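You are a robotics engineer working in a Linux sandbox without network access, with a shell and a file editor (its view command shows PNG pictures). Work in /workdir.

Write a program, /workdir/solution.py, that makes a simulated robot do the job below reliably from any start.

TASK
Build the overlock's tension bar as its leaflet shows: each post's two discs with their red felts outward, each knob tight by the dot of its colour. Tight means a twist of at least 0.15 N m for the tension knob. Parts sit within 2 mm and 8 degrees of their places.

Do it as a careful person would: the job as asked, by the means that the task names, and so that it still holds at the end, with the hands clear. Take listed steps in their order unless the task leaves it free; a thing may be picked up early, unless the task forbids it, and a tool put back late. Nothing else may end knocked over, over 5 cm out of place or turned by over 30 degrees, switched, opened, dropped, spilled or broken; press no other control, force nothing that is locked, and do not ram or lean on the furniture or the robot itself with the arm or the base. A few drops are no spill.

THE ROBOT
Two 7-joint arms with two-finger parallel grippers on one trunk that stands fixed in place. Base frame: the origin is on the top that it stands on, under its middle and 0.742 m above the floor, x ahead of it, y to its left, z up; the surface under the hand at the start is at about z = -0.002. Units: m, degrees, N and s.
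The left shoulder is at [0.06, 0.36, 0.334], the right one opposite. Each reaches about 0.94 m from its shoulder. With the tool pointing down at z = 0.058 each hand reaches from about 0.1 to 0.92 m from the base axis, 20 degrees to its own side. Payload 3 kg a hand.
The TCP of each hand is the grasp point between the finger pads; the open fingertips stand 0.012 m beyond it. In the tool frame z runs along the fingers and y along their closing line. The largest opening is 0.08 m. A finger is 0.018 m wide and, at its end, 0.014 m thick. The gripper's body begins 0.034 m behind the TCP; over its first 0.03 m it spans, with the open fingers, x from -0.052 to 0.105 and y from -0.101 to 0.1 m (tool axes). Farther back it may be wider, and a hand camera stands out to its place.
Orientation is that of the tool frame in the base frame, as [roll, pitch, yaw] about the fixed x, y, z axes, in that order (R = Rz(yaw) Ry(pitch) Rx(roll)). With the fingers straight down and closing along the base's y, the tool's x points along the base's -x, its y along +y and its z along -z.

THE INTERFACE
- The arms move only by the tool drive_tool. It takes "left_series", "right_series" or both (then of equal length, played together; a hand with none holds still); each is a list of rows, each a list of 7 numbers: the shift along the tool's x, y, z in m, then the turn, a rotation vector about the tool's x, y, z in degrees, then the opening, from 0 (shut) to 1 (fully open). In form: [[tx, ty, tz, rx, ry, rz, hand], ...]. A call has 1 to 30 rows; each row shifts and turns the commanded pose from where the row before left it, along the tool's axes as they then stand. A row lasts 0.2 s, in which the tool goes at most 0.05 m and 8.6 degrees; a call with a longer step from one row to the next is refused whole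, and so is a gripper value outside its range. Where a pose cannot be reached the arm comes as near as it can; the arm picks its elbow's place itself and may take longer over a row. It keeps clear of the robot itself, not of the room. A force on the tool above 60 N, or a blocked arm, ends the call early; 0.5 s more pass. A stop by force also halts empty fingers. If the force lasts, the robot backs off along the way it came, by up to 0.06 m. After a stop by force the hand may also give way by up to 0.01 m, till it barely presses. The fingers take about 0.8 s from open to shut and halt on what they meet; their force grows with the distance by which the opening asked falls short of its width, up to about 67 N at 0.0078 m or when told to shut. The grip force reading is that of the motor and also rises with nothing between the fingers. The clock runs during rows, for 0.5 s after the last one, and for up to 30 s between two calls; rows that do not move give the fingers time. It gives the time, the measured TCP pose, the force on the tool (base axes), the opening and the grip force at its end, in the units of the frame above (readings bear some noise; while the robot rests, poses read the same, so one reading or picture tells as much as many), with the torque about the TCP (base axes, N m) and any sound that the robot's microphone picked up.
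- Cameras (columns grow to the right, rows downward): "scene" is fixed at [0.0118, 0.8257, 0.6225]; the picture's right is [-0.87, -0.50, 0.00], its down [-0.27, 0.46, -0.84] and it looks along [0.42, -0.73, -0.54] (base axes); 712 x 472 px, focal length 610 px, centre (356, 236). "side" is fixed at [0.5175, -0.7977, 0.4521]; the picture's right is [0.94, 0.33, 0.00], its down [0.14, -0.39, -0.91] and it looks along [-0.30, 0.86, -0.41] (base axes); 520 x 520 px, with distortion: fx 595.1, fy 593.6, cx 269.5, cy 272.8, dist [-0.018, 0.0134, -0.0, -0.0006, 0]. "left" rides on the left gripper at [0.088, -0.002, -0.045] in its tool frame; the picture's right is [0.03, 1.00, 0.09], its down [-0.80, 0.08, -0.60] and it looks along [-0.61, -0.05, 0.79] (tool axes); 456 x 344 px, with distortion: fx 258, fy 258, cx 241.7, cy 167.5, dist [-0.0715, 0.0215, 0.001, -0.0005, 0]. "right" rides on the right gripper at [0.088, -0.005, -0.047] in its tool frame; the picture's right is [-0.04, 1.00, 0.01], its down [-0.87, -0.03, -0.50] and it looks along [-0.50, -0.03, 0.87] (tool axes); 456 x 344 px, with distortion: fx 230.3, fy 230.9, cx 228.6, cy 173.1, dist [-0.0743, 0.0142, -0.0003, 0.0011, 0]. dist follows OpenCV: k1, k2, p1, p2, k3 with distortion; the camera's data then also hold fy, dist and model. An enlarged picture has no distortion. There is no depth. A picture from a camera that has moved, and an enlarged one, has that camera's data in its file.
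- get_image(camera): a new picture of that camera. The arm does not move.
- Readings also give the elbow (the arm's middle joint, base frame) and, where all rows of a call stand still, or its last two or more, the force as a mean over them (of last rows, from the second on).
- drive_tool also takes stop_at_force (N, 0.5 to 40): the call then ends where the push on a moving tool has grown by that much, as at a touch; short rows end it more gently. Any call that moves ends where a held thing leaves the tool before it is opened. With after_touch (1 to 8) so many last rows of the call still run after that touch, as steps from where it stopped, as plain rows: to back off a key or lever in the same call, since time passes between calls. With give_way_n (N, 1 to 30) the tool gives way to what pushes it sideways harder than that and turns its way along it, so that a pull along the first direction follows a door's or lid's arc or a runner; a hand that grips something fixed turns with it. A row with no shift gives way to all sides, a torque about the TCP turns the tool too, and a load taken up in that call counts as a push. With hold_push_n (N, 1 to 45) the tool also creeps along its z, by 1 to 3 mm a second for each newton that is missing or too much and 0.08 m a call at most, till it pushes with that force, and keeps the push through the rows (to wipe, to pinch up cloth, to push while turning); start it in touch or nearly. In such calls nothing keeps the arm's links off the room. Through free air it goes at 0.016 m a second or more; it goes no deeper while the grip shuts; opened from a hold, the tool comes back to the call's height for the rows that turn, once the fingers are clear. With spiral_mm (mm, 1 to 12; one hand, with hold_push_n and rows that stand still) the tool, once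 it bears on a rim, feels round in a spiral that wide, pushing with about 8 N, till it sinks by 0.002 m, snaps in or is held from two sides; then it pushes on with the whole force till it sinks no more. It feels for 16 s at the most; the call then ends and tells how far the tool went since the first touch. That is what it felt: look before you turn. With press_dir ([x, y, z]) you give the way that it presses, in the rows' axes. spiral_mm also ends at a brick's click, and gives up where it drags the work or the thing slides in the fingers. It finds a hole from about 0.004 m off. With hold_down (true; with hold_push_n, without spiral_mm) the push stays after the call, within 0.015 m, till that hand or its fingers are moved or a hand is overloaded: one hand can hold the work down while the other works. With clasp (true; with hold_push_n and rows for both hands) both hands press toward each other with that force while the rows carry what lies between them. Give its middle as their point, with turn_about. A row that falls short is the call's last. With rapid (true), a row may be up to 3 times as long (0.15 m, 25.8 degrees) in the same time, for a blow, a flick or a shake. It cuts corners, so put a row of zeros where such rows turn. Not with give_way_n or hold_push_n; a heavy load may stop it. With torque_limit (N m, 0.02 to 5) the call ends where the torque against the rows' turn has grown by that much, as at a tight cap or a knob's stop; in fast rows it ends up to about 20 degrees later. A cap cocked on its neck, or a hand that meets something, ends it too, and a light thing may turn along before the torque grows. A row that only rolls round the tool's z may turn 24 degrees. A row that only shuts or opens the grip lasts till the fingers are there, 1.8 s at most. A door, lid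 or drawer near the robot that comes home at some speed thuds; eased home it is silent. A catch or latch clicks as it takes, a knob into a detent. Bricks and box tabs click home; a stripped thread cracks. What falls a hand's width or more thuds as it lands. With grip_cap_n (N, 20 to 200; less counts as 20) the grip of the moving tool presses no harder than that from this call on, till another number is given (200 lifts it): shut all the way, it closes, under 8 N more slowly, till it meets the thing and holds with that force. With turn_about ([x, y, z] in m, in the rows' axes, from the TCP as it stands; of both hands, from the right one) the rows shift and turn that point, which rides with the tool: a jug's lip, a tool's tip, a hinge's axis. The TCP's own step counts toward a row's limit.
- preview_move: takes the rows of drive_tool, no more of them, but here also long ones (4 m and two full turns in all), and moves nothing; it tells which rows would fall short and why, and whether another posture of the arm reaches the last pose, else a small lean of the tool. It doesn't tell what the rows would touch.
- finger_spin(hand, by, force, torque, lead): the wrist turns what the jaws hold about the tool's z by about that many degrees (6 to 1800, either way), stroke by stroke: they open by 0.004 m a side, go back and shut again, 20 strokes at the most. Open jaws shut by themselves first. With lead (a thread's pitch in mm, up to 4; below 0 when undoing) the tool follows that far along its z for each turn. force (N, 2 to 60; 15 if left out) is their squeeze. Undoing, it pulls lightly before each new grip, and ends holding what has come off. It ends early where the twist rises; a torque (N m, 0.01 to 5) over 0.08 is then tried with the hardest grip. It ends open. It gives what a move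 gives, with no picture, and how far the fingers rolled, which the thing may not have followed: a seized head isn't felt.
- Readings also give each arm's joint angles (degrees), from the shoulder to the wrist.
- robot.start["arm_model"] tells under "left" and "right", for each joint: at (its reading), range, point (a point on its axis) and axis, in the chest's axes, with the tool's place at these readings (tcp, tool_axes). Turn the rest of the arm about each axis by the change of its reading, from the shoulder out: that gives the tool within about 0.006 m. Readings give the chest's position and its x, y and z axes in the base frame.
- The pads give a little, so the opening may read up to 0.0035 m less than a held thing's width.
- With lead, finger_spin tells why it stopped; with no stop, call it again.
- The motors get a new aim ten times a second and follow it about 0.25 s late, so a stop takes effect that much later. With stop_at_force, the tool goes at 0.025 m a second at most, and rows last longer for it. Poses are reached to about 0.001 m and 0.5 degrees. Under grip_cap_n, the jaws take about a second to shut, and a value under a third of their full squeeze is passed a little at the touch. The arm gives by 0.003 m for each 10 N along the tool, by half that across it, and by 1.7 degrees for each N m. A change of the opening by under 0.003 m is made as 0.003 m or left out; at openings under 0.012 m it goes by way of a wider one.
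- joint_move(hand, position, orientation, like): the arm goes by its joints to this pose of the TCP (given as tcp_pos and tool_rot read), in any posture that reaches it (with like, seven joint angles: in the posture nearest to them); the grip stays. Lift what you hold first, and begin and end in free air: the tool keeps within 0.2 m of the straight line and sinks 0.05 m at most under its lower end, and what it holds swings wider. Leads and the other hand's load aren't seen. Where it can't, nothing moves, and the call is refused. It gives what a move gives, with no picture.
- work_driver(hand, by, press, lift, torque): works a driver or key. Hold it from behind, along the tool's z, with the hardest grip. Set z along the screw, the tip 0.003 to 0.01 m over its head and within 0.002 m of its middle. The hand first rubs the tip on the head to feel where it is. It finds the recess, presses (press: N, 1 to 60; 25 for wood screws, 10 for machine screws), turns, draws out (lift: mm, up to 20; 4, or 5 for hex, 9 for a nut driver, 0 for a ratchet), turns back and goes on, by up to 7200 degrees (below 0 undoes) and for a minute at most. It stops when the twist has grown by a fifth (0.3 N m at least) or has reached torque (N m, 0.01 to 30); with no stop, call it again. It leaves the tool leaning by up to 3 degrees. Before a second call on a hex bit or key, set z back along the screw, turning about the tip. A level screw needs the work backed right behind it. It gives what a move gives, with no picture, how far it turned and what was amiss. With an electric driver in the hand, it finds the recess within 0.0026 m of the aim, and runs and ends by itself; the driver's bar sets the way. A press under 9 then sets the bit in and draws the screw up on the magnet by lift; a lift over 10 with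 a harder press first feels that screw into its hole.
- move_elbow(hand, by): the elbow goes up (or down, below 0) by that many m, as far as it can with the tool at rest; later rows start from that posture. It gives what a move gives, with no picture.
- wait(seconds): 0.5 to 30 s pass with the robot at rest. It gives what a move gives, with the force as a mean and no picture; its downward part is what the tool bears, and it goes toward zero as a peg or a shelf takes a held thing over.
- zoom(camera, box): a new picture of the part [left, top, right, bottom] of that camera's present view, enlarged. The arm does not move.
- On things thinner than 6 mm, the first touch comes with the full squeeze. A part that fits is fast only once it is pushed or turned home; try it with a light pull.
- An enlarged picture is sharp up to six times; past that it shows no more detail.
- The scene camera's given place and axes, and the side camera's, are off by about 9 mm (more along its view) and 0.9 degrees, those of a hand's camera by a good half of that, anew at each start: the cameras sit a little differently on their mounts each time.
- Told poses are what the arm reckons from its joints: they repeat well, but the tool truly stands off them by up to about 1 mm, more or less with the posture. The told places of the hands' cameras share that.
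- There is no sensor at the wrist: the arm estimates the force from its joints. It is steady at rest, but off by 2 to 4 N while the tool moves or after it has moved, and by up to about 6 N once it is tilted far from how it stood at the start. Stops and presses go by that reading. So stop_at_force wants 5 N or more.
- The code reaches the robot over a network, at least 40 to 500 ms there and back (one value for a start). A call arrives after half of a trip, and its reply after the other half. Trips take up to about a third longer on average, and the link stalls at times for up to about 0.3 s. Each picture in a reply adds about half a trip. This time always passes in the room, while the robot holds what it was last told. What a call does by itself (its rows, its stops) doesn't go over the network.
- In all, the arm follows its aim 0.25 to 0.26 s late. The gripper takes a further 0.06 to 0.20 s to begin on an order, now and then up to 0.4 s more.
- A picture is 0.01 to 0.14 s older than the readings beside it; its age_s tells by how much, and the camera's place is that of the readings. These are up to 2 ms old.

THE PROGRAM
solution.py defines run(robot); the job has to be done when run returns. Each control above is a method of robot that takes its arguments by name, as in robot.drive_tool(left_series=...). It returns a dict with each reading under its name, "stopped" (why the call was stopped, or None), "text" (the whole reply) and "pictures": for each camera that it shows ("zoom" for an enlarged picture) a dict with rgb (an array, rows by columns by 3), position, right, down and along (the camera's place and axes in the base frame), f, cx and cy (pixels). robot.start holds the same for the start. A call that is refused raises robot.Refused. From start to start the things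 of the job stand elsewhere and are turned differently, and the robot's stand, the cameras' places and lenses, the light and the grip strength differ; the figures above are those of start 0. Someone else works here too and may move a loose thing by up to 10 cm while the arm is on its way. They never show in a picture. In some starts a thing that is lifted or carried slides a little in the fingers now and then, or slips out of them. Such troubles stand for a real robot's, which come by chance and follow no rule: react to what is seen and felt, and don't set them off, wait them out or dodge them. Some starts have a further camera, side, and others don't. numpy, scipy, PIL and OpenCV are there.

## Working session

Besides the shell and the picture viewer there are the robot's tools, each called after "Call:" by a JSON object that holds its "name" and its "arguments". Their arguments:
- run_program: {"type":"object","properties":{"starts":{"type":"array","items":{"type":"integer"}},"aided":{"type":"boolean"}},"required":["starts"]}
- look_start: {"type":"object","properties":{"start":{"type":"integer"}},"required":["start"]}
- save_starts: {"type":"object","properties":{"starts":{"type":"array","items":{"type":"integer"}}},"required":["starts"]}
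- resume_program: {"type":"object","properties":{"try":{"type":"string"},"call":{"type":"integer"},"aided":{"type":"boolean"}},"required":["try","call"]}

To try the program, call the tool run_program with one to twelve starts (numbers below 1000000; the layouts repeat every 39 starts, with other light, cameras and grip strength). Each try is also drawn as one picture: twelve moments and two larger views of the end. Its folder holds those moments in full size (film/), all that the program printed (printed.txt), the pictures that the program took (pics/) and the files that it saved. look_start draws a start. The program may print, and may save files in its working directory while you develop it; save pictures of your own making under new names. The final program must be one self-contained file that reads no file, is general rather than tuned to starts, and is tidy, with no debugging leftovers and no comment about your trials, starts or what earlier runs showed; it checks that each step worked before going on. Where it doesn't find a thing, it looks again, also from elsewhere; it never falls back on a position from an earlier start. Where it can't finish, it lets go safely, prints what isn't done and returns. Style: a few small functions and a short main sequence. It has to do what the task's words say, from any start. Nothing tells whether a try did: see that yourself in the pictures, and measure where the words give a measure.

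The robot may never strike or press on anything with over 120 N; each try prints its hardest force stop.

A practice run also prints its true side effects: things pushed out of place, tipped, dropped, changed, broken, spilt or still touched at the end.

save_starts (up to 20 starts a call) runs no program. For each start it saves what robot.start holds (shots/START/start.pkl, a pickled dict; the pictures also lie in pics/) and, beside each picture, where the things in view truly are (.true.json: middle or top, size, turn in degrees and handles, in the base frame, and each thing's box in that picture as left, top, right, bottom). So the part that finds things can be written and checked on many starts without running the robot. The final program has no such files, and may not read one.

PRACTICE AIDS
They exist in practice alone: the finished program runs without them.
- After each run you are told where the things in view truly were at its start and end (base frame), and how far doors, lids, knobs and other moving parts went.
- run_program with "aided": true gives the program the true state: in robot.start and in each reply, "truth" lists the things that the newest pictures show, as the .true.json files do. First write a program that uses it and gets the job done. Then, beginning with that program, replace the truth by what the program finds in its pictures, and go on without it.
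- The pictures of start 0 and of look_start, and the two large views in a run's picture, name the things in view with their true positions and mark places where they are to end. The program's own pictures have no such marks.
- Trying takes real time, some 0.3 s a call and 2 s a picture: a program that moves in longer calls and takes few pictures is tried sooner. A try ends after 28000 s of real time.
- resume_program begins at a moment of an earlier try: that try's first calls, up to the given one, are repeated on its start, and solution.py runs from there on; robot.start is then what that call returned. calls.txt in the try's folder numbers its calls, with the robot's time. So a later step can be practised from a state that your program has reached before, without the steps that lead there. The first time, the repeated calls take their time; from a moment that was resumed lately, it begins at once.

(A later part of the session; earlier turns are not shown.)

```bash
cd /workdir; cat src/70_work.py src/80_main.py
```

```text
# ---------------------------------------------------------------- the steps of the job

HEADINGS = range(0, 360, 15)
PITCHES = range(-24, 37, 6)
SLACK = 8 * MM
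KNOB_GRIP, KNOB_GAP = pose(hanging(0).T, [0, 0, 2 * MM]), 2 * KNOB.radius + 12 * MM
POST_TOP = POSTS[0, 2]
DROP, FINGERTIP = 2.5 * MM, 12 * MM
TIGHT = 0.15
TWIST_MARGINS = (0.17, 0.15, 0.12, 0.09, 0.06)


def drag(bench, spot, way, play):
    """Sets the shut fingertips on a thing whose top is at a spot or some play above it, and slides it along."""
    tools = [pose(hanging(heading, pitch), spot) @ pose(place=[-8 * MM * (pitch < 0), 0, -FINGERTIP])
             for heading in HEADINGS for pitch in (0, -10, -20)]
    options = [(arm, tool, 0.3 * angle_between(tool[:3, 2], -UP) + 4 * abs(tool[:3, 1] @ unit(way))) for arm in bench.arms for tool in tools]
    tool, arm = approach(bench, options, 0, 0.04), bench.arm
    arm.opening = 0
    arm.descend(*route(bench, arm, shifted(tool, UP * 0.04)))
    arm.creep(shifted(tool, UP * -3 * MM), (play + 4.5 * MM, 0))
    print("DRAG", spot, way, (arm.place[2] - tool[2, 3]) * 1000, arm.joints)  # DEV
    if arm.place[2] < tool[2, 3] + play:
        arm.move(shifted(arm.aim, UP * -3 * MM), shifted(arm.aim, way - UP * 3 * MM), step=1.5 * MM)
    print("DRAGGED", (arm.place[2] - bench.table) * 1000, bench.robot.last[arm.side + "_wrist_force"])  # DEV
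    arm.go(shifted(arm.aim, UP * 0.04), step=0.01)


def slide_board(bench, base):
    """Where a part lies too close to an arm's base to be taken, slides its board out a little."""
    places = np.array([part.place for part in bench.parts]).reshape(-1, 3) * [1, 1, 0]
    if length(places - base).min(initial=1) > 0.16:
        return
    nearest = places[length(places - base).argmin()]
    way = unit(nearest - base) * min(0.17 - length(nearest - base), 0.035)
    offsets = np.mgrid[-30:31:10, -30:31:10, 0:1].reshape(3, -1).T * MM
    around = places[length(places - nearest) < 0.19].mean(0) + offsets
    spot = around[(np.minimum(length(around[:, None] - places).min(1), 0.04) - 0.3 * length(offsets)).argmax()]
    drag(bench, spot + UP * (bench.table + BOARD), way, 3.5 * MM)
    for y in STRIPS:
        scan(bench, 0.3, y * np.sign(base[1]))


def draw_out(bench, part):
    """Slides a part that the fingers can't take toward the side where the ground looks plain and nothing is in the way."""
    place, (normal, offset) = part.place, bench.leaflets
    view, ways = look_down(bench, 0.3, place[1]).look(place, 0.055), ring(1)[:, 0]
    colours = sample(view.logs, view.project(place + ways * np.arange(18, 50, 3)[:, None, None] * MM))
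    unrest = ndimage.gaussian_filter1d(length(colours - np.median(colours[:4], (0, 1))).mean(0), 4, mode="wrap")
    ends = place + 0.03 * ways
    room = length((ends[:, None] - bench.obstacles(bench.arm, place))[..., :2]).min(1)
    way = ways[(unrest - 6 * np.minimum(room, 0.07) - 10 * np.minimum(ends @ normal - offset, 0.07)).argmin()]
    height = 2 * (part.shape.radius if angle_between(part.axis, UP) > 75 else part.shape.half) + BAR_TOP * bench.over_bar(place)
    drag(bench, np.r_[place[:2], bench.table + height] + 4 * MM * way, 0.03 * way, 10 * MM if part.kind == "disc" else 4 * MM)
    scan(bench, 0.3, place[1])


def depth_for(shape):
    """How far beyond the TCP a part's middle is held, so that the fingertips stay above the pins of the boards."""
    return 3.5 * MM if shape in (FELT_UP, DOME_UP) else 19.5 * MM - shape.half


def grasps(bench, part, shape, index):
    """The ways to take a part that is meant for a post: across its axis or, where it lies on its side, by its ends."""
    tilt = angle_between(part.axis, UP)
    rotations = [swing(UP, part.axis) @ hanging(heading, pitch) for heading in HEADINGS for pitch in (0, -10, -20, -25, -30) if tilt < 45]
    rotations += [hanging(bearing_of(part.axis) + back, pitch) for back in range(0, 360, 90 if tilt > 75 else 180) for pitch in PITCHES if tilt]
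    post = pose(hanging(0), bench.on_post(index, POST_TOP))
    fitters = {arm: arm if part.shape is shape else bench.other(arm) for arm in bench.arms}
    costs = {arm: 1.5 * strain(fitter, post) + 15 * (fitter is bench.shunned) + 0.3 * (arm is not bench.arm) for arm, fitter in fitters.items()}
    options = []
    for arm, rotation in itertools.product(bench.arms, rotations):
        askew = angle_between(rotation[:, 2], -part.axis)
        askew = min(askew, 180 - askew + 30 * (part.shape is not SPRING))
        depth = 7 * MM if tilt > 60 else depth_for(part.shape) + askew * 0.09 * MM
        tool = pose(rotation, part.place - rotation[:, 2] * depth)
        leaning = angle_between(rotation[:, 2], -UP) * (0.3 if arm.reach(tool) < NEAREST_REACH else 0.05)
        slant = np.interp(askew, [0, 10, 20, 54, 66, 90], [0, 1, 4.5, 8, 14, 19])
        blind = 3 * bench.hides(part.place, arm, shifted(tool, UP * 0.03))
        options.append((arm, tool, costs[arm] + leaning + blind + slant))
    return options


def pinpoint(bench, part, views):
    """Takes another view of a loose part and refines its pose; if it doesn't lie as it did, notes what is there instead."""
    if bench.hides(part.place, bench.arm, bench.arm.pose):
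        return
    views.append(bench.arm.look(part.place, 0.026))
    placed, score = catch(part.shape, part.pose, views[-1], [2, 2, 4, 8, 8, 8], 8 * MM, (0, -2, 2, -4, 4, -7, 7))
    kind = kind_of(views[-1], part.shape, placed)
    print("   seen", kind, fmt(placed), "%.2f" % score)  # DEV
    other = identify(views[-1], part.place) if score < 0.75 or not kind else None
    if other and (other.score > score + 0.1 or not kind):
        print("   other", other.kind, name(other), fmt(other.pose), "%.2f" % other.score, check(bench, other))  # DEV
        bench.parts[bench.parts.index(part)] = other
        raise Trouble("it lies differently")
    if score < part.shape.least or not kind:
        bench.parts.remove(part)
        scan(bench, 0.3, part.place[1], 0.15)
        raise Trouble("it is no longer where it was")
    part.pose = fit(part.shape, placed, views, [2, 2, 2, 5, 5, 5], reaches=COARSE_TO_FINE[1:])[0]
    part.kind = part.kind if part.kind.endswith(kind) else kind


def grip(bench, arm, part):
    """Shuts an arm's fingers on a part; the face toward the wrist counts as its upper one from then on."""
    require(apply(inverse(arm.pose), part.place)[2] - part.shape.half < 11 * MM, "something keeps the fingers from it")
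    arm.set_opening(0)
    print("   gap %.1f" % (arm.gap * 1000), arm.joints)  # DEV
    shape, held = part.shape, inverse(arm.pose) @ part.pose
    free, half_width = ([0, 1, 0], shape.half) if abs(held[1, 2]) > 0.7 else ([1, 0, 1], shape.radius)
    require(-5 * MM < arm.gap - 2 * half_width < 1.5 * MM, "the fingers did not close on it")
    held = pose(swing(held[:3, 2], held[:3, 2] * free) @ held[:3, :3], held[:3, 3] * [1, 0, 1])
    if held[2, 2] > 0:
        shape, held = SPRING if shape is SPRING else shape.flipped, held @ pose(turn([180, 0, 0]))
    bench.arm, bench.held, bench.gripped = arm, Part(shape, part.kind, held, part.score), held


def pick(bench, kind, shape, index):
    """Takes a loose part between the fingers and lifts it."""
    part = find(bench, kind, shape)
    if bench.attempts(part.place) % 3 == 2:
        draw_out(bench, part)
        part = find(bench, kind, shape)
    opening = 2 * shape.radius + SLACK
    tool = approach(bench, grasps(bench, part, shape, index), opening, 0.03)
    arm, views, place, axis = bench.arm, [], part.place, part.axis

    def grasp():
        require(kind.endswith(part.kind), f"this is a {part.kind}")
        require(angle_between(axis, part.axis) < 12, "it lies differently")
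        return pose(swing(axis, part.axis), part.place) @ shifted(tool, -place)

    arm.opening = opening
    if not arm.tucked:
        arm.go(*route(bench, arm, tool)[:-1])
        pinpoint(bench, part, views)
    arm.descend(shifted(grasp(), UP * 0.03))
    pinpoint(bench, part, views)
    print("   part", fmt(part.pose), check(bench, part))  # DEV
    arm.creep(grasp(), (0.014, 0))
    grip(bench, arm, part)
    bench.parts.remove(part)
    arm.go(shifted(arm.aim, UP * 0.03), step=0.006)
    inspect_held(bench)


def inspect_held(bench):
    """Measures anew how the part sits in the fingers, in the tool's frame; returns by how many degrees it has tipped."""
    arm, held, before = bench.arm, bench.held, bench.held.pose
    require(arm.gap > held.shape.radius, "it slipped out of the fingers")
    view = arm.look(apply(arm.pose, held.place), 0.019)
    view.tool = pose()
    for tips in ([0], range(-72, 73, 12)):
        fits = [catch(held.shape, nudged(bench.gripped, [0, 0, 0, 0, tip, 0]), view, [0.8, 0.2, 1.5, 2, 6, 2], 7 * MM) for tip in tips]
        placed, score = max(fits, key=lambda found: found[1] - 0.045 * np.sqrt(angle_between(found[0][:3, 2], before[:3, 2])))
        if score > held.shape.least + 0.14:
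            break
    print("   held", fmt(placed), "%.2f" % score, "on bar", fmt(inverse(bench.bar) @ arm.pose @ placed))  # DEV
    require(score > 0.45, "it is not to be seen in the fingers")
    held.pose = placed
    if length((placed - bench.gripped)[:3, 3]) > 2 * MM or angle_between(placed[:3, 2], bench.gripped[:3, 2]) > 5:
        bench.gripped = pose(placed[:3, :3], placed[:3, 3] * [1, 0, 1])
    return angle_between(before[:3, 2], placed[:3, 2])


def set_down(bench):
    """Puts the held part on a bare, open place, so nearly upright that it settles on its end."""
    arm, held = bench.arm, bench.held
    use(bench, arm)
    arm.go(*route(bench, arm, lookout(arm, 0.3, 0)))
    places, unrest = bare_places(arm.overview(), bench.table)
    room = length((places[:, None] - bench.obstacles(arm))[..., :2]).min(1)
    costs = 20 * unrest + np.interp(room, [0, 0.04, 0.08], [50, 5, 0]) + [3 * strain(arm, pose(hanging(0), place)) for place in places]
    opening, options = 2 * held.shape.radius + SLACK, []
    for index, heading, pitch in itertools.product(np.argsort(costs)[:6], HEADINGS[::2], PITCHES):
        axis, offset = (hanging(heading, pitch) @ held.pose[:3, 2:]).T
        tool = pose(hanging(heading, pitch), places[index] + UP * (held.shape.half * axis[2] + held.shape.radius * length(axis[:2])) - offset)
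        slant = np.interp(angle_between(axis, UP), [0, 30, 50, 90], [0, 6, 18, 22])
        options.append((arm, tool, costs[index] - costs.min() + slant + 50 * (arm.reach(tool) < NEAREST_REACH)))
    tool = approach(bench, options, opening, 0.03)
    arm.descend(*route(bench, arm, shifted(tool, UP * 0.03)))
    arm.creep(tool, (0.014, 0))
    bench.parts.append(Part(held.shape, held.kind, pose(place=apply(arm.pose, held.place)), held.score))
    bench.held = None
    arm.set_opening(opening)
    arm.go(shifted(arm.aim, UP * 0.03), step=0.01)


def turn_over(bench):
    """Passes the held part to the other hand, which takes it from its other face."""
    giver, taker, held = bench.arm, bench.other(bench.arm), bench.held
    opening = 2 * held.shape.radius + 12 * MM
    use(bench, giver)
    straighten(bench, giver)
    taker.set_opening(opening)
    try:
        for arm, joints in zip((giver, taker), FACING_JOINTS):
            arm.swing_to(joints)
        inspect_held(bench)
        placed = giver.pose @ held.pose
        along, across = placed[:3, 2], unit(np.cross(placed[:3, 2], giver.pose[:3, 1]))
        across *= np.sign(across @ taker.pose[:3, 1])
        tool = pose(np.transpose([np.cross(across, along), across, along]), placed[:3, 3] - along * depth_for(held.shape))
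        require(length(turn_of(inverse(taker.pose) @ tool)) < 45, "it sits too far askew to be passed on")
        taker.go(shifted(tool, along * -0.035), step=0.01)
        taker.go(shifted(tool, taker.aim[:3, 3] - taker.place), step=0.005, stop_at_force=10)
        grip(bench, taker, Part(held.shape, held.kind, placed, held.score))
    finally:
        bench.other(bench.arm).set_opening(opening)
        for arm, joints in ((bench.other(bench.arm), REST_JOINTS), (bench.arm, USUAL_JOINTS)):
            arm.move(arm.aim @ pose(place=UP * -0.05), step=0.01)
            arm.swing_to(joints)
    inspect_held(bench)


def refit_bar(bench, index, turns=(0,)):
    """Measures the bar anew about one post, round which it may have turned; if it is not there, finds it again and gives up this attempt."""
    near = [i for i in range(4) if abs(i - index) < 2]
    views = [bench.arm.look(apply(bench.bar, (DOTS[i] + POSTS[i]) / 2), 0.032) for i in near]
    views.append(bench.arm.look(bench.on_post(index, POST_TOP), 0.014))
    spread = [4, 4, 0.5, 0.15, 0.15, 2]
    guesses = [bench.bar @ pose(turn(UP * angle), FEET[index]) @ pose(place=-FEET[index]) for angle in turns]
    guesses += [catch(bench.bar_shape, bench.bar, view, [4, 4, 0.01, 0.01, 0.01, 2], 10 * MM, (0,))[0] for view in views]
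    placed, score = best(fit(bench.bar_shape, guess, views, spread, reaches=COARSE_TO_FINE) for guess in guesses)
    print("   bar", (apply(placed, POSTS[index]) - apply(bench.bar, POSTS[index])) * 1000, fmt(placed), "yaw %.1f" % bearing_of(placed[:, 0]), "%.2f" % score)  # DEV
    if score < 0.5 or abs(placed[2, 3] - bench.bar[2, 3]) > 3.5 * MM:
        untuck(bench, bench.arm)
        bench.bar = bench.home = levelled(seek_bar(bench)[0])
        raise Trouble("the bar is no longer where it was")
    bench.bar = levelled(placed @ pose(place=POSTS[index])) @ pose(place=-POSTS[index])


def seat_of(bench, shape, index):
    """The height above the bar at which the next part's middle comes to rest on a post."""
    return shape.half + (POST_TOP - 0.7 * MM if shape is KNOB else bench.bar_shape.stacks[index])


def slide_on(bench, mouth, depth):
    """Lines the tool up over the pose in which the held part meets a post's end, and lowers it; returns whether the part went on.
    A knob goes only as far as the thread, and a folded arm is too stiff to press it there."""
    arm = bench.arm
    arm.creep(mouth, (2 * MM,))
    for _ in range(4):
        miss = (mouth[:3, 3] - arm.place) * [1, 1, 0]
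        if length(miss) < 0.35 * MM:
            break
        arm.go(shifted(arm.aim, 0.7 * miss - UP * 0.2 * MM))
        print("   settle", ((arm.place - mouth[:3, 3]) * 1000).round(2))  # DEV
    lead_in = -0.5 * MM if bench.held.shape is KNOB and arm.joints[3] > 152 else 3 * MM
    arm.move(shifted(arm.aim, UP * (mouth[2, 3] - lead_in - arm.place[2])), step=1.5 * MM, stop_at_force=6)
    require(inspect_held(bench) < 6, "it caught on the post's end")
    if bench.held.shape is KNOB:
        return True
    arm.move(shifted(arm.aim, UP * (mouth[2, 3] - depth - arm.place[2])), step=0.004, stop_at_force=7)
    print("   down", ((arm.place - mouth[:3, 3] + UP * depth) * 1000).round(2))  # DEV
    return arm.place[2] < mouth[2, 3] - 6 * MM


def thread(bench, index):
    """Lowers the held part over a post and lets go; where it lands on the post's end, it feels for it along the line of sight."""
    arm, held = bench.arm, bench.held
    opening, mouth = 2 * held.shape.radius + SLACK, POST_TOP + held.shape.half
    release = max(seat_of(bench, held.shape, index) + DROP, bench.bar_shape.stacks[index] + FINGERTIP - held.place[2])
    hover = mouth + (18 + 0.7 * angle_between(held.pose[:3, 2], -UP)) * MM
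    across = bearing_of(bench.bar[:, 1])
    options = [(arm, holding(held.pose, bench.on_post(index, release), across + twist), 1 - np.cos(np.radians(2 * twist))) for twist in HEADINGS]
    heading = arm.polar(approach(bench, options, opening, hover - release))[3]

    def at(height, ahead=0):
        return holding(held.pose, bench.on_post(index, height) + turn(UP * heading)[:, 0] * ahead * MM, heading)

    arm.go(*route(bench, arm, at(hover)))
    refit_bar(bench, index)
    inspect_held(bench)
    for ahead in (0, 0, -1.2, 1.2, -2.4, 2.4):
        arm.creep(at(mouth, ahead), (9 * MM, 5 * MM))
        inspect_held(bench)
        if slide_on(bench, at(mouth, ahead), mouth - release):
            break
        print("poke failed", ahead)  # DEV
        arm.go(raised(arm.aim, at(mouth + 4 * MM)[2, 3]), step=0.004)
    else:
        raise Trouble("it does not go over the post")
    arm.set_opening(opening)
    bench.held = None
    arm.go(raised(arm.aim, at(hover)[2, 3]), step=0.015)


def sight_on_post(bench, shape, index, height):
    """The part of this shape that is on a post at about this height, or None."""
    guess = pose(place=bench.on_post(index, height))
    view = bench.arm.look(guess[:3, 3], 0.022)
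    placed, score = catch(shape, guess, view, [2, 2, 3, 3, 3, 1], 8 * MM)
    kind = kind_of(view, shape, placed) or ("knob" if shape is KNOB and score > 0.8 else None)
    print("   on post", kind, fmt(inverse(bench.bar @ pose(place=FEET[index])) @ placed), "%.2f" % score)  # DEV
    return Part(shape, kind, placed, score) if score > shape.least and kind else None


def withdraw(bench, cramped):
    """After a mishap: opens the fingers unless they still hold the part, and rises straight up.
    An arm that is cramped or far stretched then draws toward the middle of the table."""
    arm = bench.arm
    if bench.held and arm.gap < bench.held.shape.radius:
        bench.held = None
    if not bench.held:
        arm.set_opening(max(arm.opening, min(arm.gap + SLACK, FULL_GAP)))
    above = raised(arm.aim, np.interp(arm.polar(arm.aim)[0], [0.16, 0.22], [0.055, 0.1]) if arm.tucked else TRAVEL_HEIGHT)
    stopped = arm.move(above, step=0.01)
    if (cramped and not arm.tucked) or (arm.reach(above) > 0.72 and not stopped):
        arm.move(shifted(above, ([0.3, 0, 0] - arm.place) * [0.3, 0.3, 0]), step=0.01, stop_at_force=15)


def persist(bench, what, step, *arguments):
    """Tries a step until it works, getting clear after each mishap; a hard knock or a vain search uses up much of its patience."""
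    bench.tried, bench.shunned, patience = [], None, 24
    while patience > 0:
        try:
            return step(bench, *arguments)
        except (Trouble, bench.robot.Refused) as trouble:
            print(f"{what}: {trouble}")
            patience -= 10 if "passed its limit" in str(trouble) or "is to be seen" in str(trouble) else 1
            withdraw(bench, "out of reach" in str(trouble))
    raise Trouble(f"{what} failed again and again")


def hover_over(bench, index):
    """Brings an empty hand over a post, by choice that of an arm which is well stretched, and measures the bar there."""
    tools = [holding(KNOB_GRIP, bench.on_post(index, seat_of(bench, KNOB, index)), heading) for heading in HEADINGS]
    tool = approach(bench, [(arm, tool, 40 * max(0.52 - arm.reach(tool), 0)) for arm in bench.arms for tool in tools], KNOB_GAP, 0.035)
    bench.arm.opening = KNOB_GAP
    bench.arm.go(*route(bench, bench.arm, shifted(tool, UP * 0.035)))
    refit_bar(bench, index)


def confirm(bench, shape, index):
    """Whether the next part is to be seen in its place on a post; a knob that only perches on the post's end counts as loose."""
    seat = seat_of(bench, shape, index)
    part = sight_on_post(bench, shape, index, seat)
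    bench.parts = [other for other in bench.parts if bench.is_loose(other.place)]
    if part and shape is KNOB and length((part.place - bench.on_post(index, 0))[:2]) > 2 * MM:
        bench.parts.append(part)
        return False
    if part:
        bench.bar_shape.stacks[index] = seat + shape.half
    return bool(part)


def mount(bench, kind, shape, index):
    """Puts a part on a post with the right face up, and makes sure that it sits there."""
    print("MOUNT", kind, index, name(Part(shape, kind, None, 0)))  # DEV
    foot = bench.on_post(index, 0)
    if not bench.held and bench.attempts(foot):
        hover_over(bench, index)
        if confirm(bench, shape, index):
            return
    if bench.held and not bench.shunned and bench.attempts(foot, bench.arm) > 2:
        bench.shunned = bench.arm
        set_down(bench)
    if not bench.held:
        pick(bench, kind, shape, index)
    if angle_between(bench.held.pose[:3, 2], -UP) > 38:
        set_down(bench)
        bench.tried = []
        raise Trouble("it had to be stood upright first")
    if bench.held.shape is not shape:
        turn_over(bench)
    thread(bench, index)
    require(confirm(bench, shape, index), "it does not sit on its post")


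def draw_back(bench, index):
    """The loose bar creeps while a knob is turned; this draws it back by that knob."""
    arm, way = bench.arm, (apply(bench.home, FEET[index]) - bench.on_post(index, 0)) * [1, 1, 0]
    if 6 * MM < length(way) < 35 * MM:
        print("the bar is drawn back", way * 1000)  # DEV
        arm.set_opening(2 * KNOB.radius - 2 * MM)
        arm.move(shifted(arm.aim, way), step=1.5 * MM, stop_at_force=12)


def follow_knob(bench, index):
    """Where a knob is on its post, or None; the loose bar may have gone along with it."""
    knob = sight_on_post(bench, KNOB, index, bench.bar_shape.stacks[index] - KNOB.half)
    if knob:
        offset = knob.place - bench.on_post(index, 0)
        bench.bar = shifted(bench.bar, offset * [1, 1, 0])
        bench.bar_shape.stacks[index] = offset[2] + KNOB.half
    return knob


def screw_down(bench, index):
    """Spins a knob down its post until the twist rises, and leaves the open fingers about it."""
    hover_over(bench, index)
    arm, knob = bench.arm, follow_knob(bench, index)
    if not knob:
        bench.bar_shape.stacks[index] = BOSS + 4 * FELT_UP.half + 2 * SPRING.half
        raise Trouble("it has come off")
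    for turns in range(10):
        stopped = arm.creep(holding(KNOB_GRIP, knob.place, arm.polar(arm.pose)[3]), (0,) if turns else (0.022, 0))
        require(not stopped or arm.place[2] < knob.place[2] + 6 * MM, "something keeps the fingers from it")
        if turns:
            draw_back(bench, index)
        reply = bench.robot.finger_spin(hand=arm.side, by=720, lead=1.0, torque=TIGHT)
        arm.read(reply, resync=True)
        print("   spin", arm.side, arm.place * 1000, arm.joints, extra(reply))  # DEV
        arm.set_opening(KNOB_GAP)
        knob = follow_knob(bench, index)
        require(knob, "it got away from the fingers")
        if reply["stopped"] and knob.place[2] < bench.on_post(index, 42.5 * MM)[2]:
            return knob
    raise Trouble("it does not go down")


def cinch(arm, knob):
    """Turns a knob a little with the hardest grip; returns the twist that leaves the wrist as the fingers open.
    The hand presses down, with a share of what its grip can bear, to steady the loose bar."""
    arm.creep(holding(KNOB_GRIP, knob.place, arm.polar(arm.pose)[3]), (0,))
    arm.set_opening(0)
    arm.roll([0] * 6 + [2] * 6, hold_push_n=max(0.3 * arm.squeeze, 1))
    loaded = arm.twist
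    squeeze = arm.squeeze  # DEV
    arm.set_opening(KNOB_GAP)
    print("   cinch", arm.side, squeeze, "twist %.2f" % (loaded - arm.twist))  # DEV
    return loaded - arm.twist


def pose_beside(bench, arm, place, other, pitches):
    """The best pose for a hand at a place while the other hand is at another: its cost, how far it bulges that way, and the pose."""
    toward, obstacles = unit((other - place) * [1, 1, 0]), bench.obstacles(arm, place)
    crossing, options = 6 * unit(arm.base - place) @ toward, []
    for twist, pitch in itertools.product(HEADINGS, pitches):
        tool = pose(hanging(bearing_of(toward) + twist, pitch), place)
        bulge = ((apply(tool, corners_of(hand_boxes(KNOB_GAP))) - place) @ toward).max()
        tucking = (arm.reach(tool) < NEAREST_REACH) * (50 if pitch else 3)
        crowding = np.interp(bulge, [0, 0.11, 0.12], [0, 5.5, 50])
        options.append((awkwardness(bench, arm, tool, KNOB_GAP, obstacles) + crossing + tucking + crowding, bulge, tool))
    return min(options, key=lambda option: option[0])


def two_hand_plans(bench, index):
    """The ways, best first, to have one hand about a knob and the other about the farthest post: the first's arm, and each arm's pose."""
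    knob, far = bench.on_post(index, bench.bar_shape.stacks[index] - 7 * MM), bench.on_post(3 if index < 2 else 0, POST_TOP - 2 * MM)
    plans = []
    for arm in bench.arms:
        helper = bench.other(arm)
        costs, bulges, tools = zip(pose_beside(bench, arm, knob, far, [0]), pose_beside(bench, helper, far, knob, PITCHES))
        print("   plan", arm.side, np.round(costs, 1), np.round(bulges, 3), ["%.2f/%.0f" % (a.reach(t), angle_between(t[:3, 2], -UP)) for a, t in zip((arm, helper), tools)])  # DEV
        both_tucked = max(arm.reach(tools[0]), helper.reach(tools[1])) < NEAREST_REACH
        if sum(costs) < 16 and sum(bulges) < length(knob - far) - 20 * MM and not both_tucked:
            plans.append((sum(costs), arm, dict(zip((arm, helper), tools))))
    return [plan[1:] for plan in sorted(plans, key=lambda plan: plan[0])]


def bring_hands(bench, tools):
    """Brings both hands from rest to their poses, a tucked arm first or else the inner one; returns whether they got there."""
    for arm in sorted(tools, key=lambda arm: (arm.reach(tools[arm]) >= NEAREST_REACH, tools[arm][0, 3])):
        tool = tools[arm]
        if arm.reach(tool) < NEAREST_REACH:
            tuck(bench, arm, tool)
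        ways = route(bench, arm, shifted(tool, UP * 0.025))
        if not arm.can_reach(*ways, tool) or arm.move(*ways) or arm.move(tool, step=0.01, stop_at_force=15):
            print("   no way", arm.side, bench.robot.last["text"][:300])  # DEV
            return False
    return True


def rest_hands(bench):
    """Opens both hands and sends them to rest, a tucked arm last or else the inner one."""
    for arm in sorted(bench.arms, key=lambda arm: (arm.tucked, -arm.place[0])):
        arm.set_opening(KNOB_GAP)
        if arm.tucked:
            arm.move(shifted(arm.aim, UP * 0.025), step=0.01)
            straighten(bench, arm)
        arm.move(*route(bench, arm, arm.rest))


def cinch_held(bench, index):
    """Cinches a knob while the other hand holds the bar by its farthest post; returns whether the twist was reached that way."""
    untuck(bench, bench.arm)
    rest_hands(bench)
    for arm, tools in two_hand_plans(bench, index):
        try:
            if bring_hands(bench, tools):
                bench.arm = arm
                bench.other(arm).set_opening(0)
                print("   HELD", [(a.side, a.tucked) for a in bench.arms], bench.other(arm).gap)  # DEV
                knob = follow_knob(bench, index)
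                require(knob, "it got away from the fingers")
                for margin in TWIST_MARGINS[1:]:
                    if cinch(arm, knob) > TIGHT + margin:
                        return True
                    arm.roll([-8] * 2)
        finally:
            rest_hands(bench)
    print("   ALONE")  # DEV
    return False


def lift_off(bench, index):
    """Lifts the open hand off a knob; returns by how many degrees the bar has turned since it was last measured."""
    along = bench.bar[:3, 0]
    bench.arm.go(shifted(bench.arm.aim, UP * 0.035), step=0.01)
    refit_bar(bench, index, range(-30, 31, 5))
    return angle_between(along, bench.bar[:3, 0])


def tighten(bench, kind, index):
    """Screws a knob down until the twist is measured with a margin, with the other hand's help where the bar turns along.
    A knob that has come off is put on again first."""
    print("TIGHTEN", index)  # DEV
    if bench.bar_shape.stacks[index] < POST_TOP:
        mount(bench, kind, KNOB, index)
    knob = screw_down(bench, index)
    bench.arm.roll([-8] * 8)
    lift_off(bench, index)
    for margin in TWIST_MARGINS:
        twist, turned = cinch(bench.arm, knob), lift_off(bench, index)
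        if STOP == "both" and index in (0, 3): print("   forced", cinch_held(bench, index)); return  # DEV
        if twist > TIGHT + margin:
            return
        if turned > 4:
            require(cinch_held(bench, index) or twist > TIGHT, "the bar turns along with it")
            return
    raise Trouble("it is not tight yet")


# ---------------------------------------------------------------- the job

SPRINGS = {"yellow": "black", "red": "black", "green": "white", "blue": "white"}


def leaflet_steps():
    """The leaflet's steps in their order: what each is, its function and its arguments."""
    for layer, shape in (("disc", DOME_UP), ("disc", FELT_UP), ("{spring} spring", SPRING), ("{colour} knob", KNOB)):
        for index, colour in enumerate(COLOURS):
            kind = layer.format(spring=SPRINGS[colour], colour=colour)
            which = {DOME_UP: "lower ", FELT_UP: "upper "}.get(shape, "")
            yield f"the {which}{kind} on the {colour} post", mount, kind, shape, index
            if shape is KNOB:
                yield f"tightening the {kind}", tighten, kind, index


def leave(bench):
    if bench.held:
        set_down(bench)
    use(bench, bench.arm)
    park(bench, bench.arm)


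def run(robot):
    bench, steps = Bench(robot), list(leaflet_steps())
    try:
        survey(bench)
        print("PARTS", len(bench.parts), *sorted("%s:%.2f" % (p.kind[:4], p.score) for p in bench.parts))  # DEV
        if STOP == "survey": return  # DEV
        for arm in bench.arms:
            with suppress(Trouble):
                slide_board(bench, arm.base)
        while steps:
            persist(bench, *steps[0])
            del steps[0]
    except (Trouble, robot.Refused) as trouble:
        print(f"Giving up: {trouble}. Not done:", ", ".join(step[0] for step in steps))
    with suppress(Trouble, robot.Refused):
        if bench.leaflets:
            persist(bench, "getting clear", leave)
    print("DONE" if not steps else "FAILED")  # DEV
```

```bash
cd /workdir; cat src/10_arm.py; sed -n 1,200p src/50_bench.py; cat tmp/two.py
```

```text
# ---------------------------------------------------------------- one arm with its camera

FULL_GAP = 0.08
TRAVEL_HEIGHT = 0.115
NEAREST_REACH, TUCKED_REACH = 0.31, 0.28
REST_JOINTS = np.array([-28, -27, 0, 133, 0, 74, 0.0])
USUAL_JOINTS = np.array([40, -25, 0, 168, 0, 37, -45.0])
TUCKED_JOINTS = np.array([84, 13, -51, 148, -156, -27, -45.0])
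FACING_JOINTS = np.array([[24, -23, 0, 158, 107, 73, roll] for roll in (0.0, -90.0)])


class Arm:
    """An arm works in its usual posture, or tucked: with the wrist turned over, to reach close to its own base."""

    def __init__(self, robot, side):
        self.robot, self.side, self.sign = robot, side, 1 if side == "left" else -1
        self.model = robot.start["arm_model"][side]
        self.base = np.add(robot.start["chest position"], self.model["point"][0]) * [1, 1, 0]
        self.read(robot.start, resync=True)
        self.opening = self.gap
        self.lens = robot.get_image(camera=side)["pictures"][side]
        self.size = np.array(self.lens["rgb"].shape[1::-1])
        self.camera = self.mount = inverse(self.pose) @ told_pose(self.lens)
        self.rest = self.tool_at(REST_JOINTS)
        self.white, self.tucked = None, False

    def read(self, reply, resync=False):
        """Takes in a reply's readings; returns why the arm stopped, or None."""
        rotation = Rotation.from_euler("xyz", reply[f"{self.side}_tool_rot"], degrees=True).as_matrix()
        self.pose = pose(rotation, reply[f"{self.side}_tcp_pos"])
        self.gap, self.squeeze = reply[f"{self.side}_finger_gap"], reply[f"{self.side}_gripper_force"]
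        self.joints, self.twist = np.array(reply[f"{self.side}_joint angles"]), reply[f"{self.side}_wrist_torque"][2]
        stopped = reply["stopped"] or ("out of reach" if "out of reach" in reply["text"] else None)
        if resync or stopped:
            self.aim = self.pose
        return stopped

    @property
    def place(self):
        return self.pose[:3, 3]

    def at(self, reach, bearing, z, heading):
        """A hanging pose; the bearing from the base, and the heading from that, count toward the arm's own side."""
        return pose(hanging((bearing + heading) * self.sign), self.base + turn(UP * bearing * self.sign) @ [reach, 0, z])

    def reach(self, tool):
        """How far the wrist is from the base's axis."""
        return length((apply(tool, [0, 0, -0.21]) - self.base)[:2])

    def middle_heading(self, tool, tucked):
        return bearing_of(tool[:3, 3] - self.base) - (195 if tucked else 45) * self.sign

    def polar(self, tool):
        """Distance, bearing and height about the base, and the heading within the wrist's range."""
        offset = tool[:3, 3] - self.base
        heading = wrap(bearing_of(tool[:, 1]) - 90, self.middle_heading(tool, self.tucked))
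        return np.array([length(offset[:2]), bearing_of(offset), offset[2], heading])

    def between(self, start, goal, step, twist):
        """Poses from start to goal: long ways swing round the base, and a hanging hand turns within the wrist's range."""
        a, b = self.polar(start), self.polar(goal)
        if max(start[2, 2], goal[2, 2]) > -0.5:
            a[3] = b[3] = 0
        way = goal[:3, 3] - start[:3, 3]
        tilt = turn_of(turn(UP * -b[3]) @ goal[:3, :3] @ start[:3, :3].T @ turn(UP * a[3]))
        arc = length((b - a)[:3] * [1, np.radians(max(a[0], b[0])), 1])
        count = int(max(arc / step, np.hypot(b[3] - a[3], length(tilt)) / twist)) + 1
        for t in np.arange(1, count + 1) / count:
            reach, bearing, z, heading = a + (b - a) * t
            place = self.base + turn(UP * bearing) @ [reach, 0, z]
            rotation = turn(UP * heading) @ turn(tilt * t) @ turn(UP * -a[3]) @ start[:3, :3]
            yield pose(rotation, place if length(way[:2]) > 0.06 else start[:3, 3] + way * t)

    def path(self, goals, step, twist):
        poses = [self.aim]
        for goal in goals:
            poses += self.between(poses[-1], goal, step, twist)
        return poses

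    def rows(self, goals, step, twist):
        poses = self.path(goals, step, twist)
        steps = [inverse(a) @ b for a, b in zip(poses, poses[1:])]
        return [np.r_[s[:3, 3], turn_of(s), np.clip(self.opening / FULL_GAP, 0, 1)].tolist() for s in steps]

    def can_reach(self, *goals):
        plans = (self.rows(goals, 0.03 * coarse, 10 * coarse) for coarse in itertools.count(1, 0.5))
        rows = next(rows for rows in plans if len(rows) <= 30)
        return "fall short" not in self.robot.preview_move(**{f"{self.side}_series": rows})["text"]

    def move(self, *goals, step=0.04, **options):
        """Moves through poses and comes to rest; returns why the arm stopped early, or None."""
        rows = self.rows([*goals, goals[-1]], step, 8)
        self.aim = goals[-1]
        for first in range(0, len(rows), 30):
            stopped = self.read(self.robot.drive_tool(**{f"{self.side}_series": rows[first:first + 30]}, **options))
            if stopped:
                print("   stop:", stopped[:150], self.place * 1000, self.joints)  # DEV
                return stopped
        return None

    def go(self, *goals, **options):
        stopped = self.move(*goals, **options)
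        require(not stopped, f"the {self.side} arm stopped: {stopped}")

    def descend(self, *goals):
        """Like go, but the last stretch, which leads down among the things, is slow and ends at a touch."""
        if goals[1:]:
            self.go(*goals[:-1])
        self.go(goals[-1], step=0.01, stop_at_force=15)

    def creep(self, goal, heights):
        """Feels its way down to a pose in stages, each making up for the arm's lag; returns why it stopped, or None."""
        for height in heights:
            stopped = self.move(shifted(goal, UP * height + self.aim[:3, 3] - self.place), step=(4 if height else 2) * MM, stop_at_force=8)
            print("   creep %.0f" % (height * 1000), ((self.place - goal[:3, 3] - UP * height) * 1000).round(2))  # DEV
            if stopped:
                return stopped
        return None

    def roll(self, angles, **options):
        """Turns the hand about its own axis, by one angle a row."""
        rows = [[0, 0, 0, 0, 0, angle, self.opening / FULL_GAP] for angle in angles]
        self.read(self.robot.drive_tool(**{f"{self.side}_series": rows}, **options), resync=True)

    def tool_at(self, joints):
        """The tool's pose at some joint angles."""
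        chain = pose(place=self.robot.start["chest position"])
        for axis, point, angle in zip(self.model["axis"], self.model["point"], joints - self.model["at"]):
            rotation = turn(np.multiply(axis, angle))
            chain = chain @ pose(rotation, point - rotation @ point)
        return chain @ pose(np.transpose(self.model["tool_axes"]), self.model["tcp"])

    def swing_to(self, joints, halvings=5):
        """Turns the joints evenly to new angles; in halves where the whole way is refused, if they meet high enough."""
        tool = self.tool_at(joints)
        angles = Rotation.from_matrix(tool[:3, :3]).as_euler("xyz", degrees=True)
        try:
            reply = self.robot.joint_move(hand=self.side, position=tool[:3, 3].tolist(), orientation=angles.tolist(), like=joints.tolist())
        except self.robot.Refused:
            halfway = (joints + self.joints) / 2
            require(halvings and self.tool_at(halfway)[2, 3] > 0.1, f"the {self.side} arm cannot change its posture")
            self.swing_to(halfway, halvings - 1)
            self.swing_to(joints, halvings - 1)
            return
        stopped = self.read(reply, resync=True)
        self.tucked = self.joints[4] < -90
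        if stopped:
            require("left the tool" in stopped, f"the {self.side} arm stopped: {stopped}")
            self.swing_to(joints)

    def settle(self, joints):
        """Swings into a posture; with the elbow brought up first, the hand hardly sags on the way."""
        self.read(self.robot.move_elbow(hand=self.side, by=0.3), resync=True)
        self.swing_to(joints)

    def set_opening(self, opening):
        self.opening = opening
        self.move(self.aim)

    def zoom(self, low, high):
        box = np.clip([low, high], 0, self.size).ravel().tolist()
        return View(self.robot.zoom(camera=self.side, box=box)["pictures"]["zoom"], self)

    def overview(self):
        return self.zoom((0, 0), self.size)

    def look(self, point, radius):
        """An enlarged picture of the ball with this radius about a point."""
        local = apply(inverse(self.pose @ self.camera), point)
        depth = max(local[2], 0.3 * length(local))
        flat = local[:2] / depth
        k1, k2 = self.lens.get("dist", [0, 0])[:2]
        pixel = flat * np.polyval([k2, k1, 1], flat @ flat) * self.lens["f"] + [self.lens["cx"], self.lens["cy"]]
        half = self.size * np.clip(radius * self.lens["f"] * length(local) / depth ** 2 / self.size[1], 1 / 12, 1 / 2)
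        middle = np.clip(pixel, half, self.size - half)
        return self.zoom(middle - half, middle + half)


# ---------------------------------------------------------------- the work place, and getting about in it

def column(place, radius, height):
    """Points on the flank of an upright cylinder."""
    levels = np.linspace(height, 0, int(height / 0.02) + 1, endpoint=False)
    return np.concatenate([ring(radius, z, int(8 + radius / 0.004))[:, 0] + place for z in levels])


def hand_boxes(opening):
    """Low and high corners of the hand's body, its plug, camera and wrist, and the fingers' tips and roots."""
    y = opening / MM / 2
    body = [[(-32, -103, -95), (32, 103, -34)], [(-52, -40, -95), (-32, 40, -34)],
            [(32, -20, -85), (110, 20, -42)], [(-55, -55, -290), (55, 55, -95)]]
    finger = np.array([[(-9, y, -8), (9, y + 17, 12)], [(-11, y, -34), (11, y + 27, -8)]])
    return np.sort(np.concatenate([body, finger, finger * [1, -1, 1]]), axis=1) * MM


def corners_of(boxes):
    return boxes[:, list(itertools.product((0, 1), repeat=3)), range(3)]


class Bench:
    """What the robot knows of its work place."""

    def __init__(self, robot):
        self.robot = robot
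        self.arms = [Arm(robot, side) for side in ("left", "right")]
        self.bar, self.home, self.bar_shape, self.leaflets = None, None, BarShape(), None
        self.parts, self.tried, self.shunned = [], [], None
        self.held, self.gripped = None, None

    @property
    def table(self):
        return self.bar[2, 3] - BAR_TOP

    def other(self, arm):
        return self.arms[arm is self.arms[0]]

    def on_post(self, index, height):
        return apply(self.bar, FEET[index] + UP * height)

    def attempts(self, place, arm=None):
        """How often an arm, or either, has been sent to a place during this step."""
        return sum(arm in (None, other) and length((tool[:3, 3] - place)[:2]) < 0.02 for other, tool in self.tried)

    def over_bar(self, place):
        return all(abs(apply(inverse(self.bar), place)[:2]) < BLOCK[1, :2])

    def is_loose(self, place):
        """Whether a part at this place would be neither on a post nor inside the bar."""
        sunk = self.over_bar(place) and place[2] < self.bar[2, 3] + BLOCK[1, 2]
        return length((apply(self.bar, FEET) - place)[:, :2]).min() > 16 * MM and not sunk

    def hides(self, place, arm, tool):
        """Whether the bar's block keeps a place from the camera of a hand in this pose."""
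        sight = apply(inverse(self.bar), np.linspace(place, apply(tool, arm.camera[:3, 3]), 100))
        return np.all((sight > BLOCK[0]) & (sight < BLOCK[1]), 1).any()

    def obstacles(self, arm, target=None):
        """Points on all that the hand has to keep clear of, but for what is right at a target or bears it."""
        top = [(x, y, 0) for x in np.linspace(*BLOCK[:, 0] / MM, 27) for y in np.linspace(*BLOCK[:, 1] / MM, 9)]
        if target is not None and self.over_bar(target):
            top = []
        guides = [(x + side, 25.5, z) for x in FEET[:, 0] / MM for side in (-5, 5) for z in (8, 16)]
        things = [apply(self.bar, np.array(top + guides) * MM), column(UP * self.table, 0.075, 0.12)]
        for foot, stack in zip(apply(self.bar, FEET), self.bar_shape.stacks):
            things += [column(foot, 3 * MM, POSTS[0, 2]), column(foot, 13.5 * MM, stack)]
        things += [apply(part.pose, part.shape.edges[::5, 0] * MM) for part in self.parts]
        things += [column(other.base, 0.095, 0.4) for other in self.arms] + [column(self.other(arm).base + UP * 0.17, 0.135, 0.23)]
        return np.concatenate([points for points in things if target is None or length((points - target)[:, :2]).max() > 19 * MM])

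    def clearance(self, tool, opening, obstacles):
        """The hand's least distance from the obstacles, the leaflets and the table, where a board may lie; below 0 where they meet."""
        boxes = hand_boxes(opening)
        local = apply(inverse(tool), obstacles)
        local = local[length(local[:, :2]) < 0.14, None]
        outside = np.maximum(boxes[:, 0] - local, local - boxes[:, 1])
        gaps = length(np.maximum(outside, 0)) + np.minimum(outside.max(-1), 0)
        corners = apply(tool, corners_of(boxes))
        normal, offset = self.leaflets
        height = corners[:4, :, 2].min() - self.table
        return min(gaps.min(initial=1), (corners @ normal).min() - offset - 3 * MM, max(height - BOARD, min(height, MM)))


def holding(held, place, heading, axis=UP):
    """The tool's pose that puts a part (held: its pose in the tool) at a place, with its axis along a direction."""
    rotation = swing(UP, axis) @ swing(hanging(heading) @ held[:3, 2], UP) @ hanging(heading)
    return pose(rotation, place - rotation @ held[:3, 3])


def strain(arm, tool):
    """How awkward a pose's distance is for an arm."""
    return np.interp(arm.reach(tool), [0.15, 0.16, 0.2, NEAREST_REACH - MM, NEAREST_REACH, 0.38, 0.62, 0.77, 0.81],
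                     [50, 3.5, 2.8, 2.8, 1, 0, 0, 2.5, 50])


def awkwardness(bench, arm, tool, opening, obstacles):
    """How badly a pose suits an arm: by its reach, its wrist's range, the room about the hand and earlier failures."""
    twist = abs(wrap(arm.polar(tool)[3] - arm.middle_heading(tool, arm.reach(tool) < NEAREST_REACH)))
    room = bench.clearance(tool, opening, obstacles) / MM
    failures = sum(other is arm and length((old - tool)[:3, 3]) < 0.02 and length(turn_of(inverse(old) @ tool)) < 35 for other, old in bench.tried)
    return (strain(arm, tool) + np.interp(twist, [0, 110, 145, 170], [0, 0.5, 2, 50])
            + np.interp(room, [-20, 0, 2, 8], [80, 8, 2.5, 0]) + 2 * failures)


def route(bench, arm, goal):
    """Way points: up, across at a height that is clear, and down to the goal."""
    if arm.tucked:
        angles = [arm.polar(tool)[1::2] * arm.sign for tool in (arm.aim, goal)]
        return [arm.at(TUCKED_REACH, bearing, TRAVEL_HEIGHT, heading - bearing) for bearing, heading in angles] + [goal]
    obstacles = bench.obstacles(arm)
    for height in np.arange(TRAVEL_HEIGHT, 0.3, 0.03):
        ways = [backed(arm.aim, height), backed(goal, height)]
        rooms = [bench.clearance(tool, arm.opening, obstacles) for tool in (ways[0], *arm.between(*ways, 0.03, 12))]
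        if min(rooms) >= min(10 * MM, rooms[0] - 3 * MM, rooms[-1] - 3 * MM):
            break
    return ways + [goal]


def straighten(bench, arm):
    """Brings an arm back to the usual posture, over the middle of the table."""
    if arm.tucked:
        arm.move(route(bench, arm, arm.aim)[0])
        arm.swing_to(TUCKED_JOINTS)
        arm.swing_to(USUAL_JOINTS)
    else:
        _, bearing, _, heading = arm.polar(arm.aim) * arm.sign
        arm.go(*route(bench, arm, arm.at(0.48, -55, 0.19, heading - bearing)))
        arm.settle(USUAL_JOINTS)


def untuck(bench, arm):
    """Straightens an arm that is tucked or whose elbow has strayed."""
    elbow_lean = abs(np.sin(np.radians(arm.joints[1:3])).prod())
    if max(abs(arm.joints[[2, 4]])) > 60 or elbow_lean > 0.5:
        straighten(bench, arm)


def tuck(bench, arm, tool):
    """Tucks an arm, and swings it round by its joints till it faces a pose."""
    if arm.tucked:
        arm.move(route(bench, arm, arm.aim)[0])
    else:
        straighten(bench, arm)
        arm.swing_to(TUCKED_JOINTS)
    _, bearing, _, heading = (arm.polar(tool) - arm.polar(arm.tool_at(TUCKED_JOINTS))) * arm.sign
    arm.swing_to(TUCKED_JOINTS + [-bearing, 0, 0, 0, 0, 0, np.clip(heading - bearing, -160, 160)])
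    print("   tucked", arm.side, arm.joints)  # DEV


def park(bench, arm):
    if length(arm.place - arm.rest[:3, 3]) > 0.02:
        untuck(bench, arm)
        arm.go(*route(bench, arm, arm.rest))


def use(bench, arm, tool=None):
    """Sends the other arm to rest, and gives this one the posture that suits a pose."""
    park(bench, bench.other(arm))
    bench.arm = arm
    if tool is not None and arm.reach(tool) < NEAREST_REACH:
        tuck(bench, arm, tool)
    else:
        untuck(bench, arm)


def gets_to(bench, arm, tool, hover):
    """Readies an arm for a pose, and tells whether it gets there: from where it is, or else from the usual posture."""
    use(bench, arm, tool)
    above = shifted(tool, UP * hover)
    if arm.can_reach(*route(bench, arm, above), tool):
        return True
    if arm.tucked or length(arm.joints - USUAL_JOINTS) < 10:
        return False
    print("   straighten", arm.side, arm.joints)  # DEV
    straighten(bench, arm)
    return arm.can_reach(*route(bench, arm, above), tool)


def approach(bench, options, opening, hover):
    """Takes the best of some options (arm, pose, extra cost) that is in reach, and readies its arm."""
    obstacles = {arm: bench.obstacles(arm, tool[:3, 3]) for arm, tool in {arm: tool for arm, tool, _ in options[::-1]}.items()}
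    costs = [awkwardness(bench, arm, tool, opening, obstacles[arm]) + extra for arm, tool, extra in options]
    for index in np.argsort(costs)[:40]:
        arm, tool, _ = options[index]
        if costs[index] < 30 and gets_to(bench, arm, tool, hover):
            print("  option", arm.side, "cost %.1f (best %.1f) reach %.2f lean %.0f room %.1f" % (costs[index], min(costs), arm.reach(tool), angle_between(tool[:3, 2], -UP), bench.clearance(tool, opening, obstacles[arm]) * 1000), arm.polar(tool))  # DEV
            bench.tried.append((arm, tool))
            return tool
    bench.tried.append(options[0][:2])
    raise Trouble("no hand can get there")
def scan(*a, **k): pass
def run(robot):
    bench = Bench(robot)
    survey(bench)
    res = []
    for index in (0, 3):
        bench.bar_shape.stacks[:] = [0.05 if i <= index else 0.032 for i in range(4)]
        print("INDEX", index, fmt(bench.bar), bearing_of(bench.bar[:, 0]))
        ok = '-'
        rest_hands(bench)
        try:
            for arm, tools in two_hand_plans(bench, index):
                ok = 'n'
                try:
                    if bring_hands(bench, tools):
                        ok = 'W' if arm.tucked else 'H' if bench.other(arm).tucked else 'Y'
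                        arm.roll([2] * 6); print("  roll", extra(robot.last)); arm.roll([-8] * 2); print("  roll", extra(robot.last))
                        print("   HELD", [(a.side, a.joints, ((a.place - tools[a][:3, 3]) * 1000).round(1), robot.last[a.side + "_wrist_force"]) for a in bench.arms])
                        robot.get_image(camera="scene")
                        break
                finally:
                    rest_hands(bench)
        except Trouble as t:
            print("TROUBLE", t); ok = 'T'
        print("   rest", [a.joints for a in bench.arms])
        res.append(ok)
    print("RES", ''.join(res), "yaw %.0f" % bearing_of(bench.bar[:, 0]))
```

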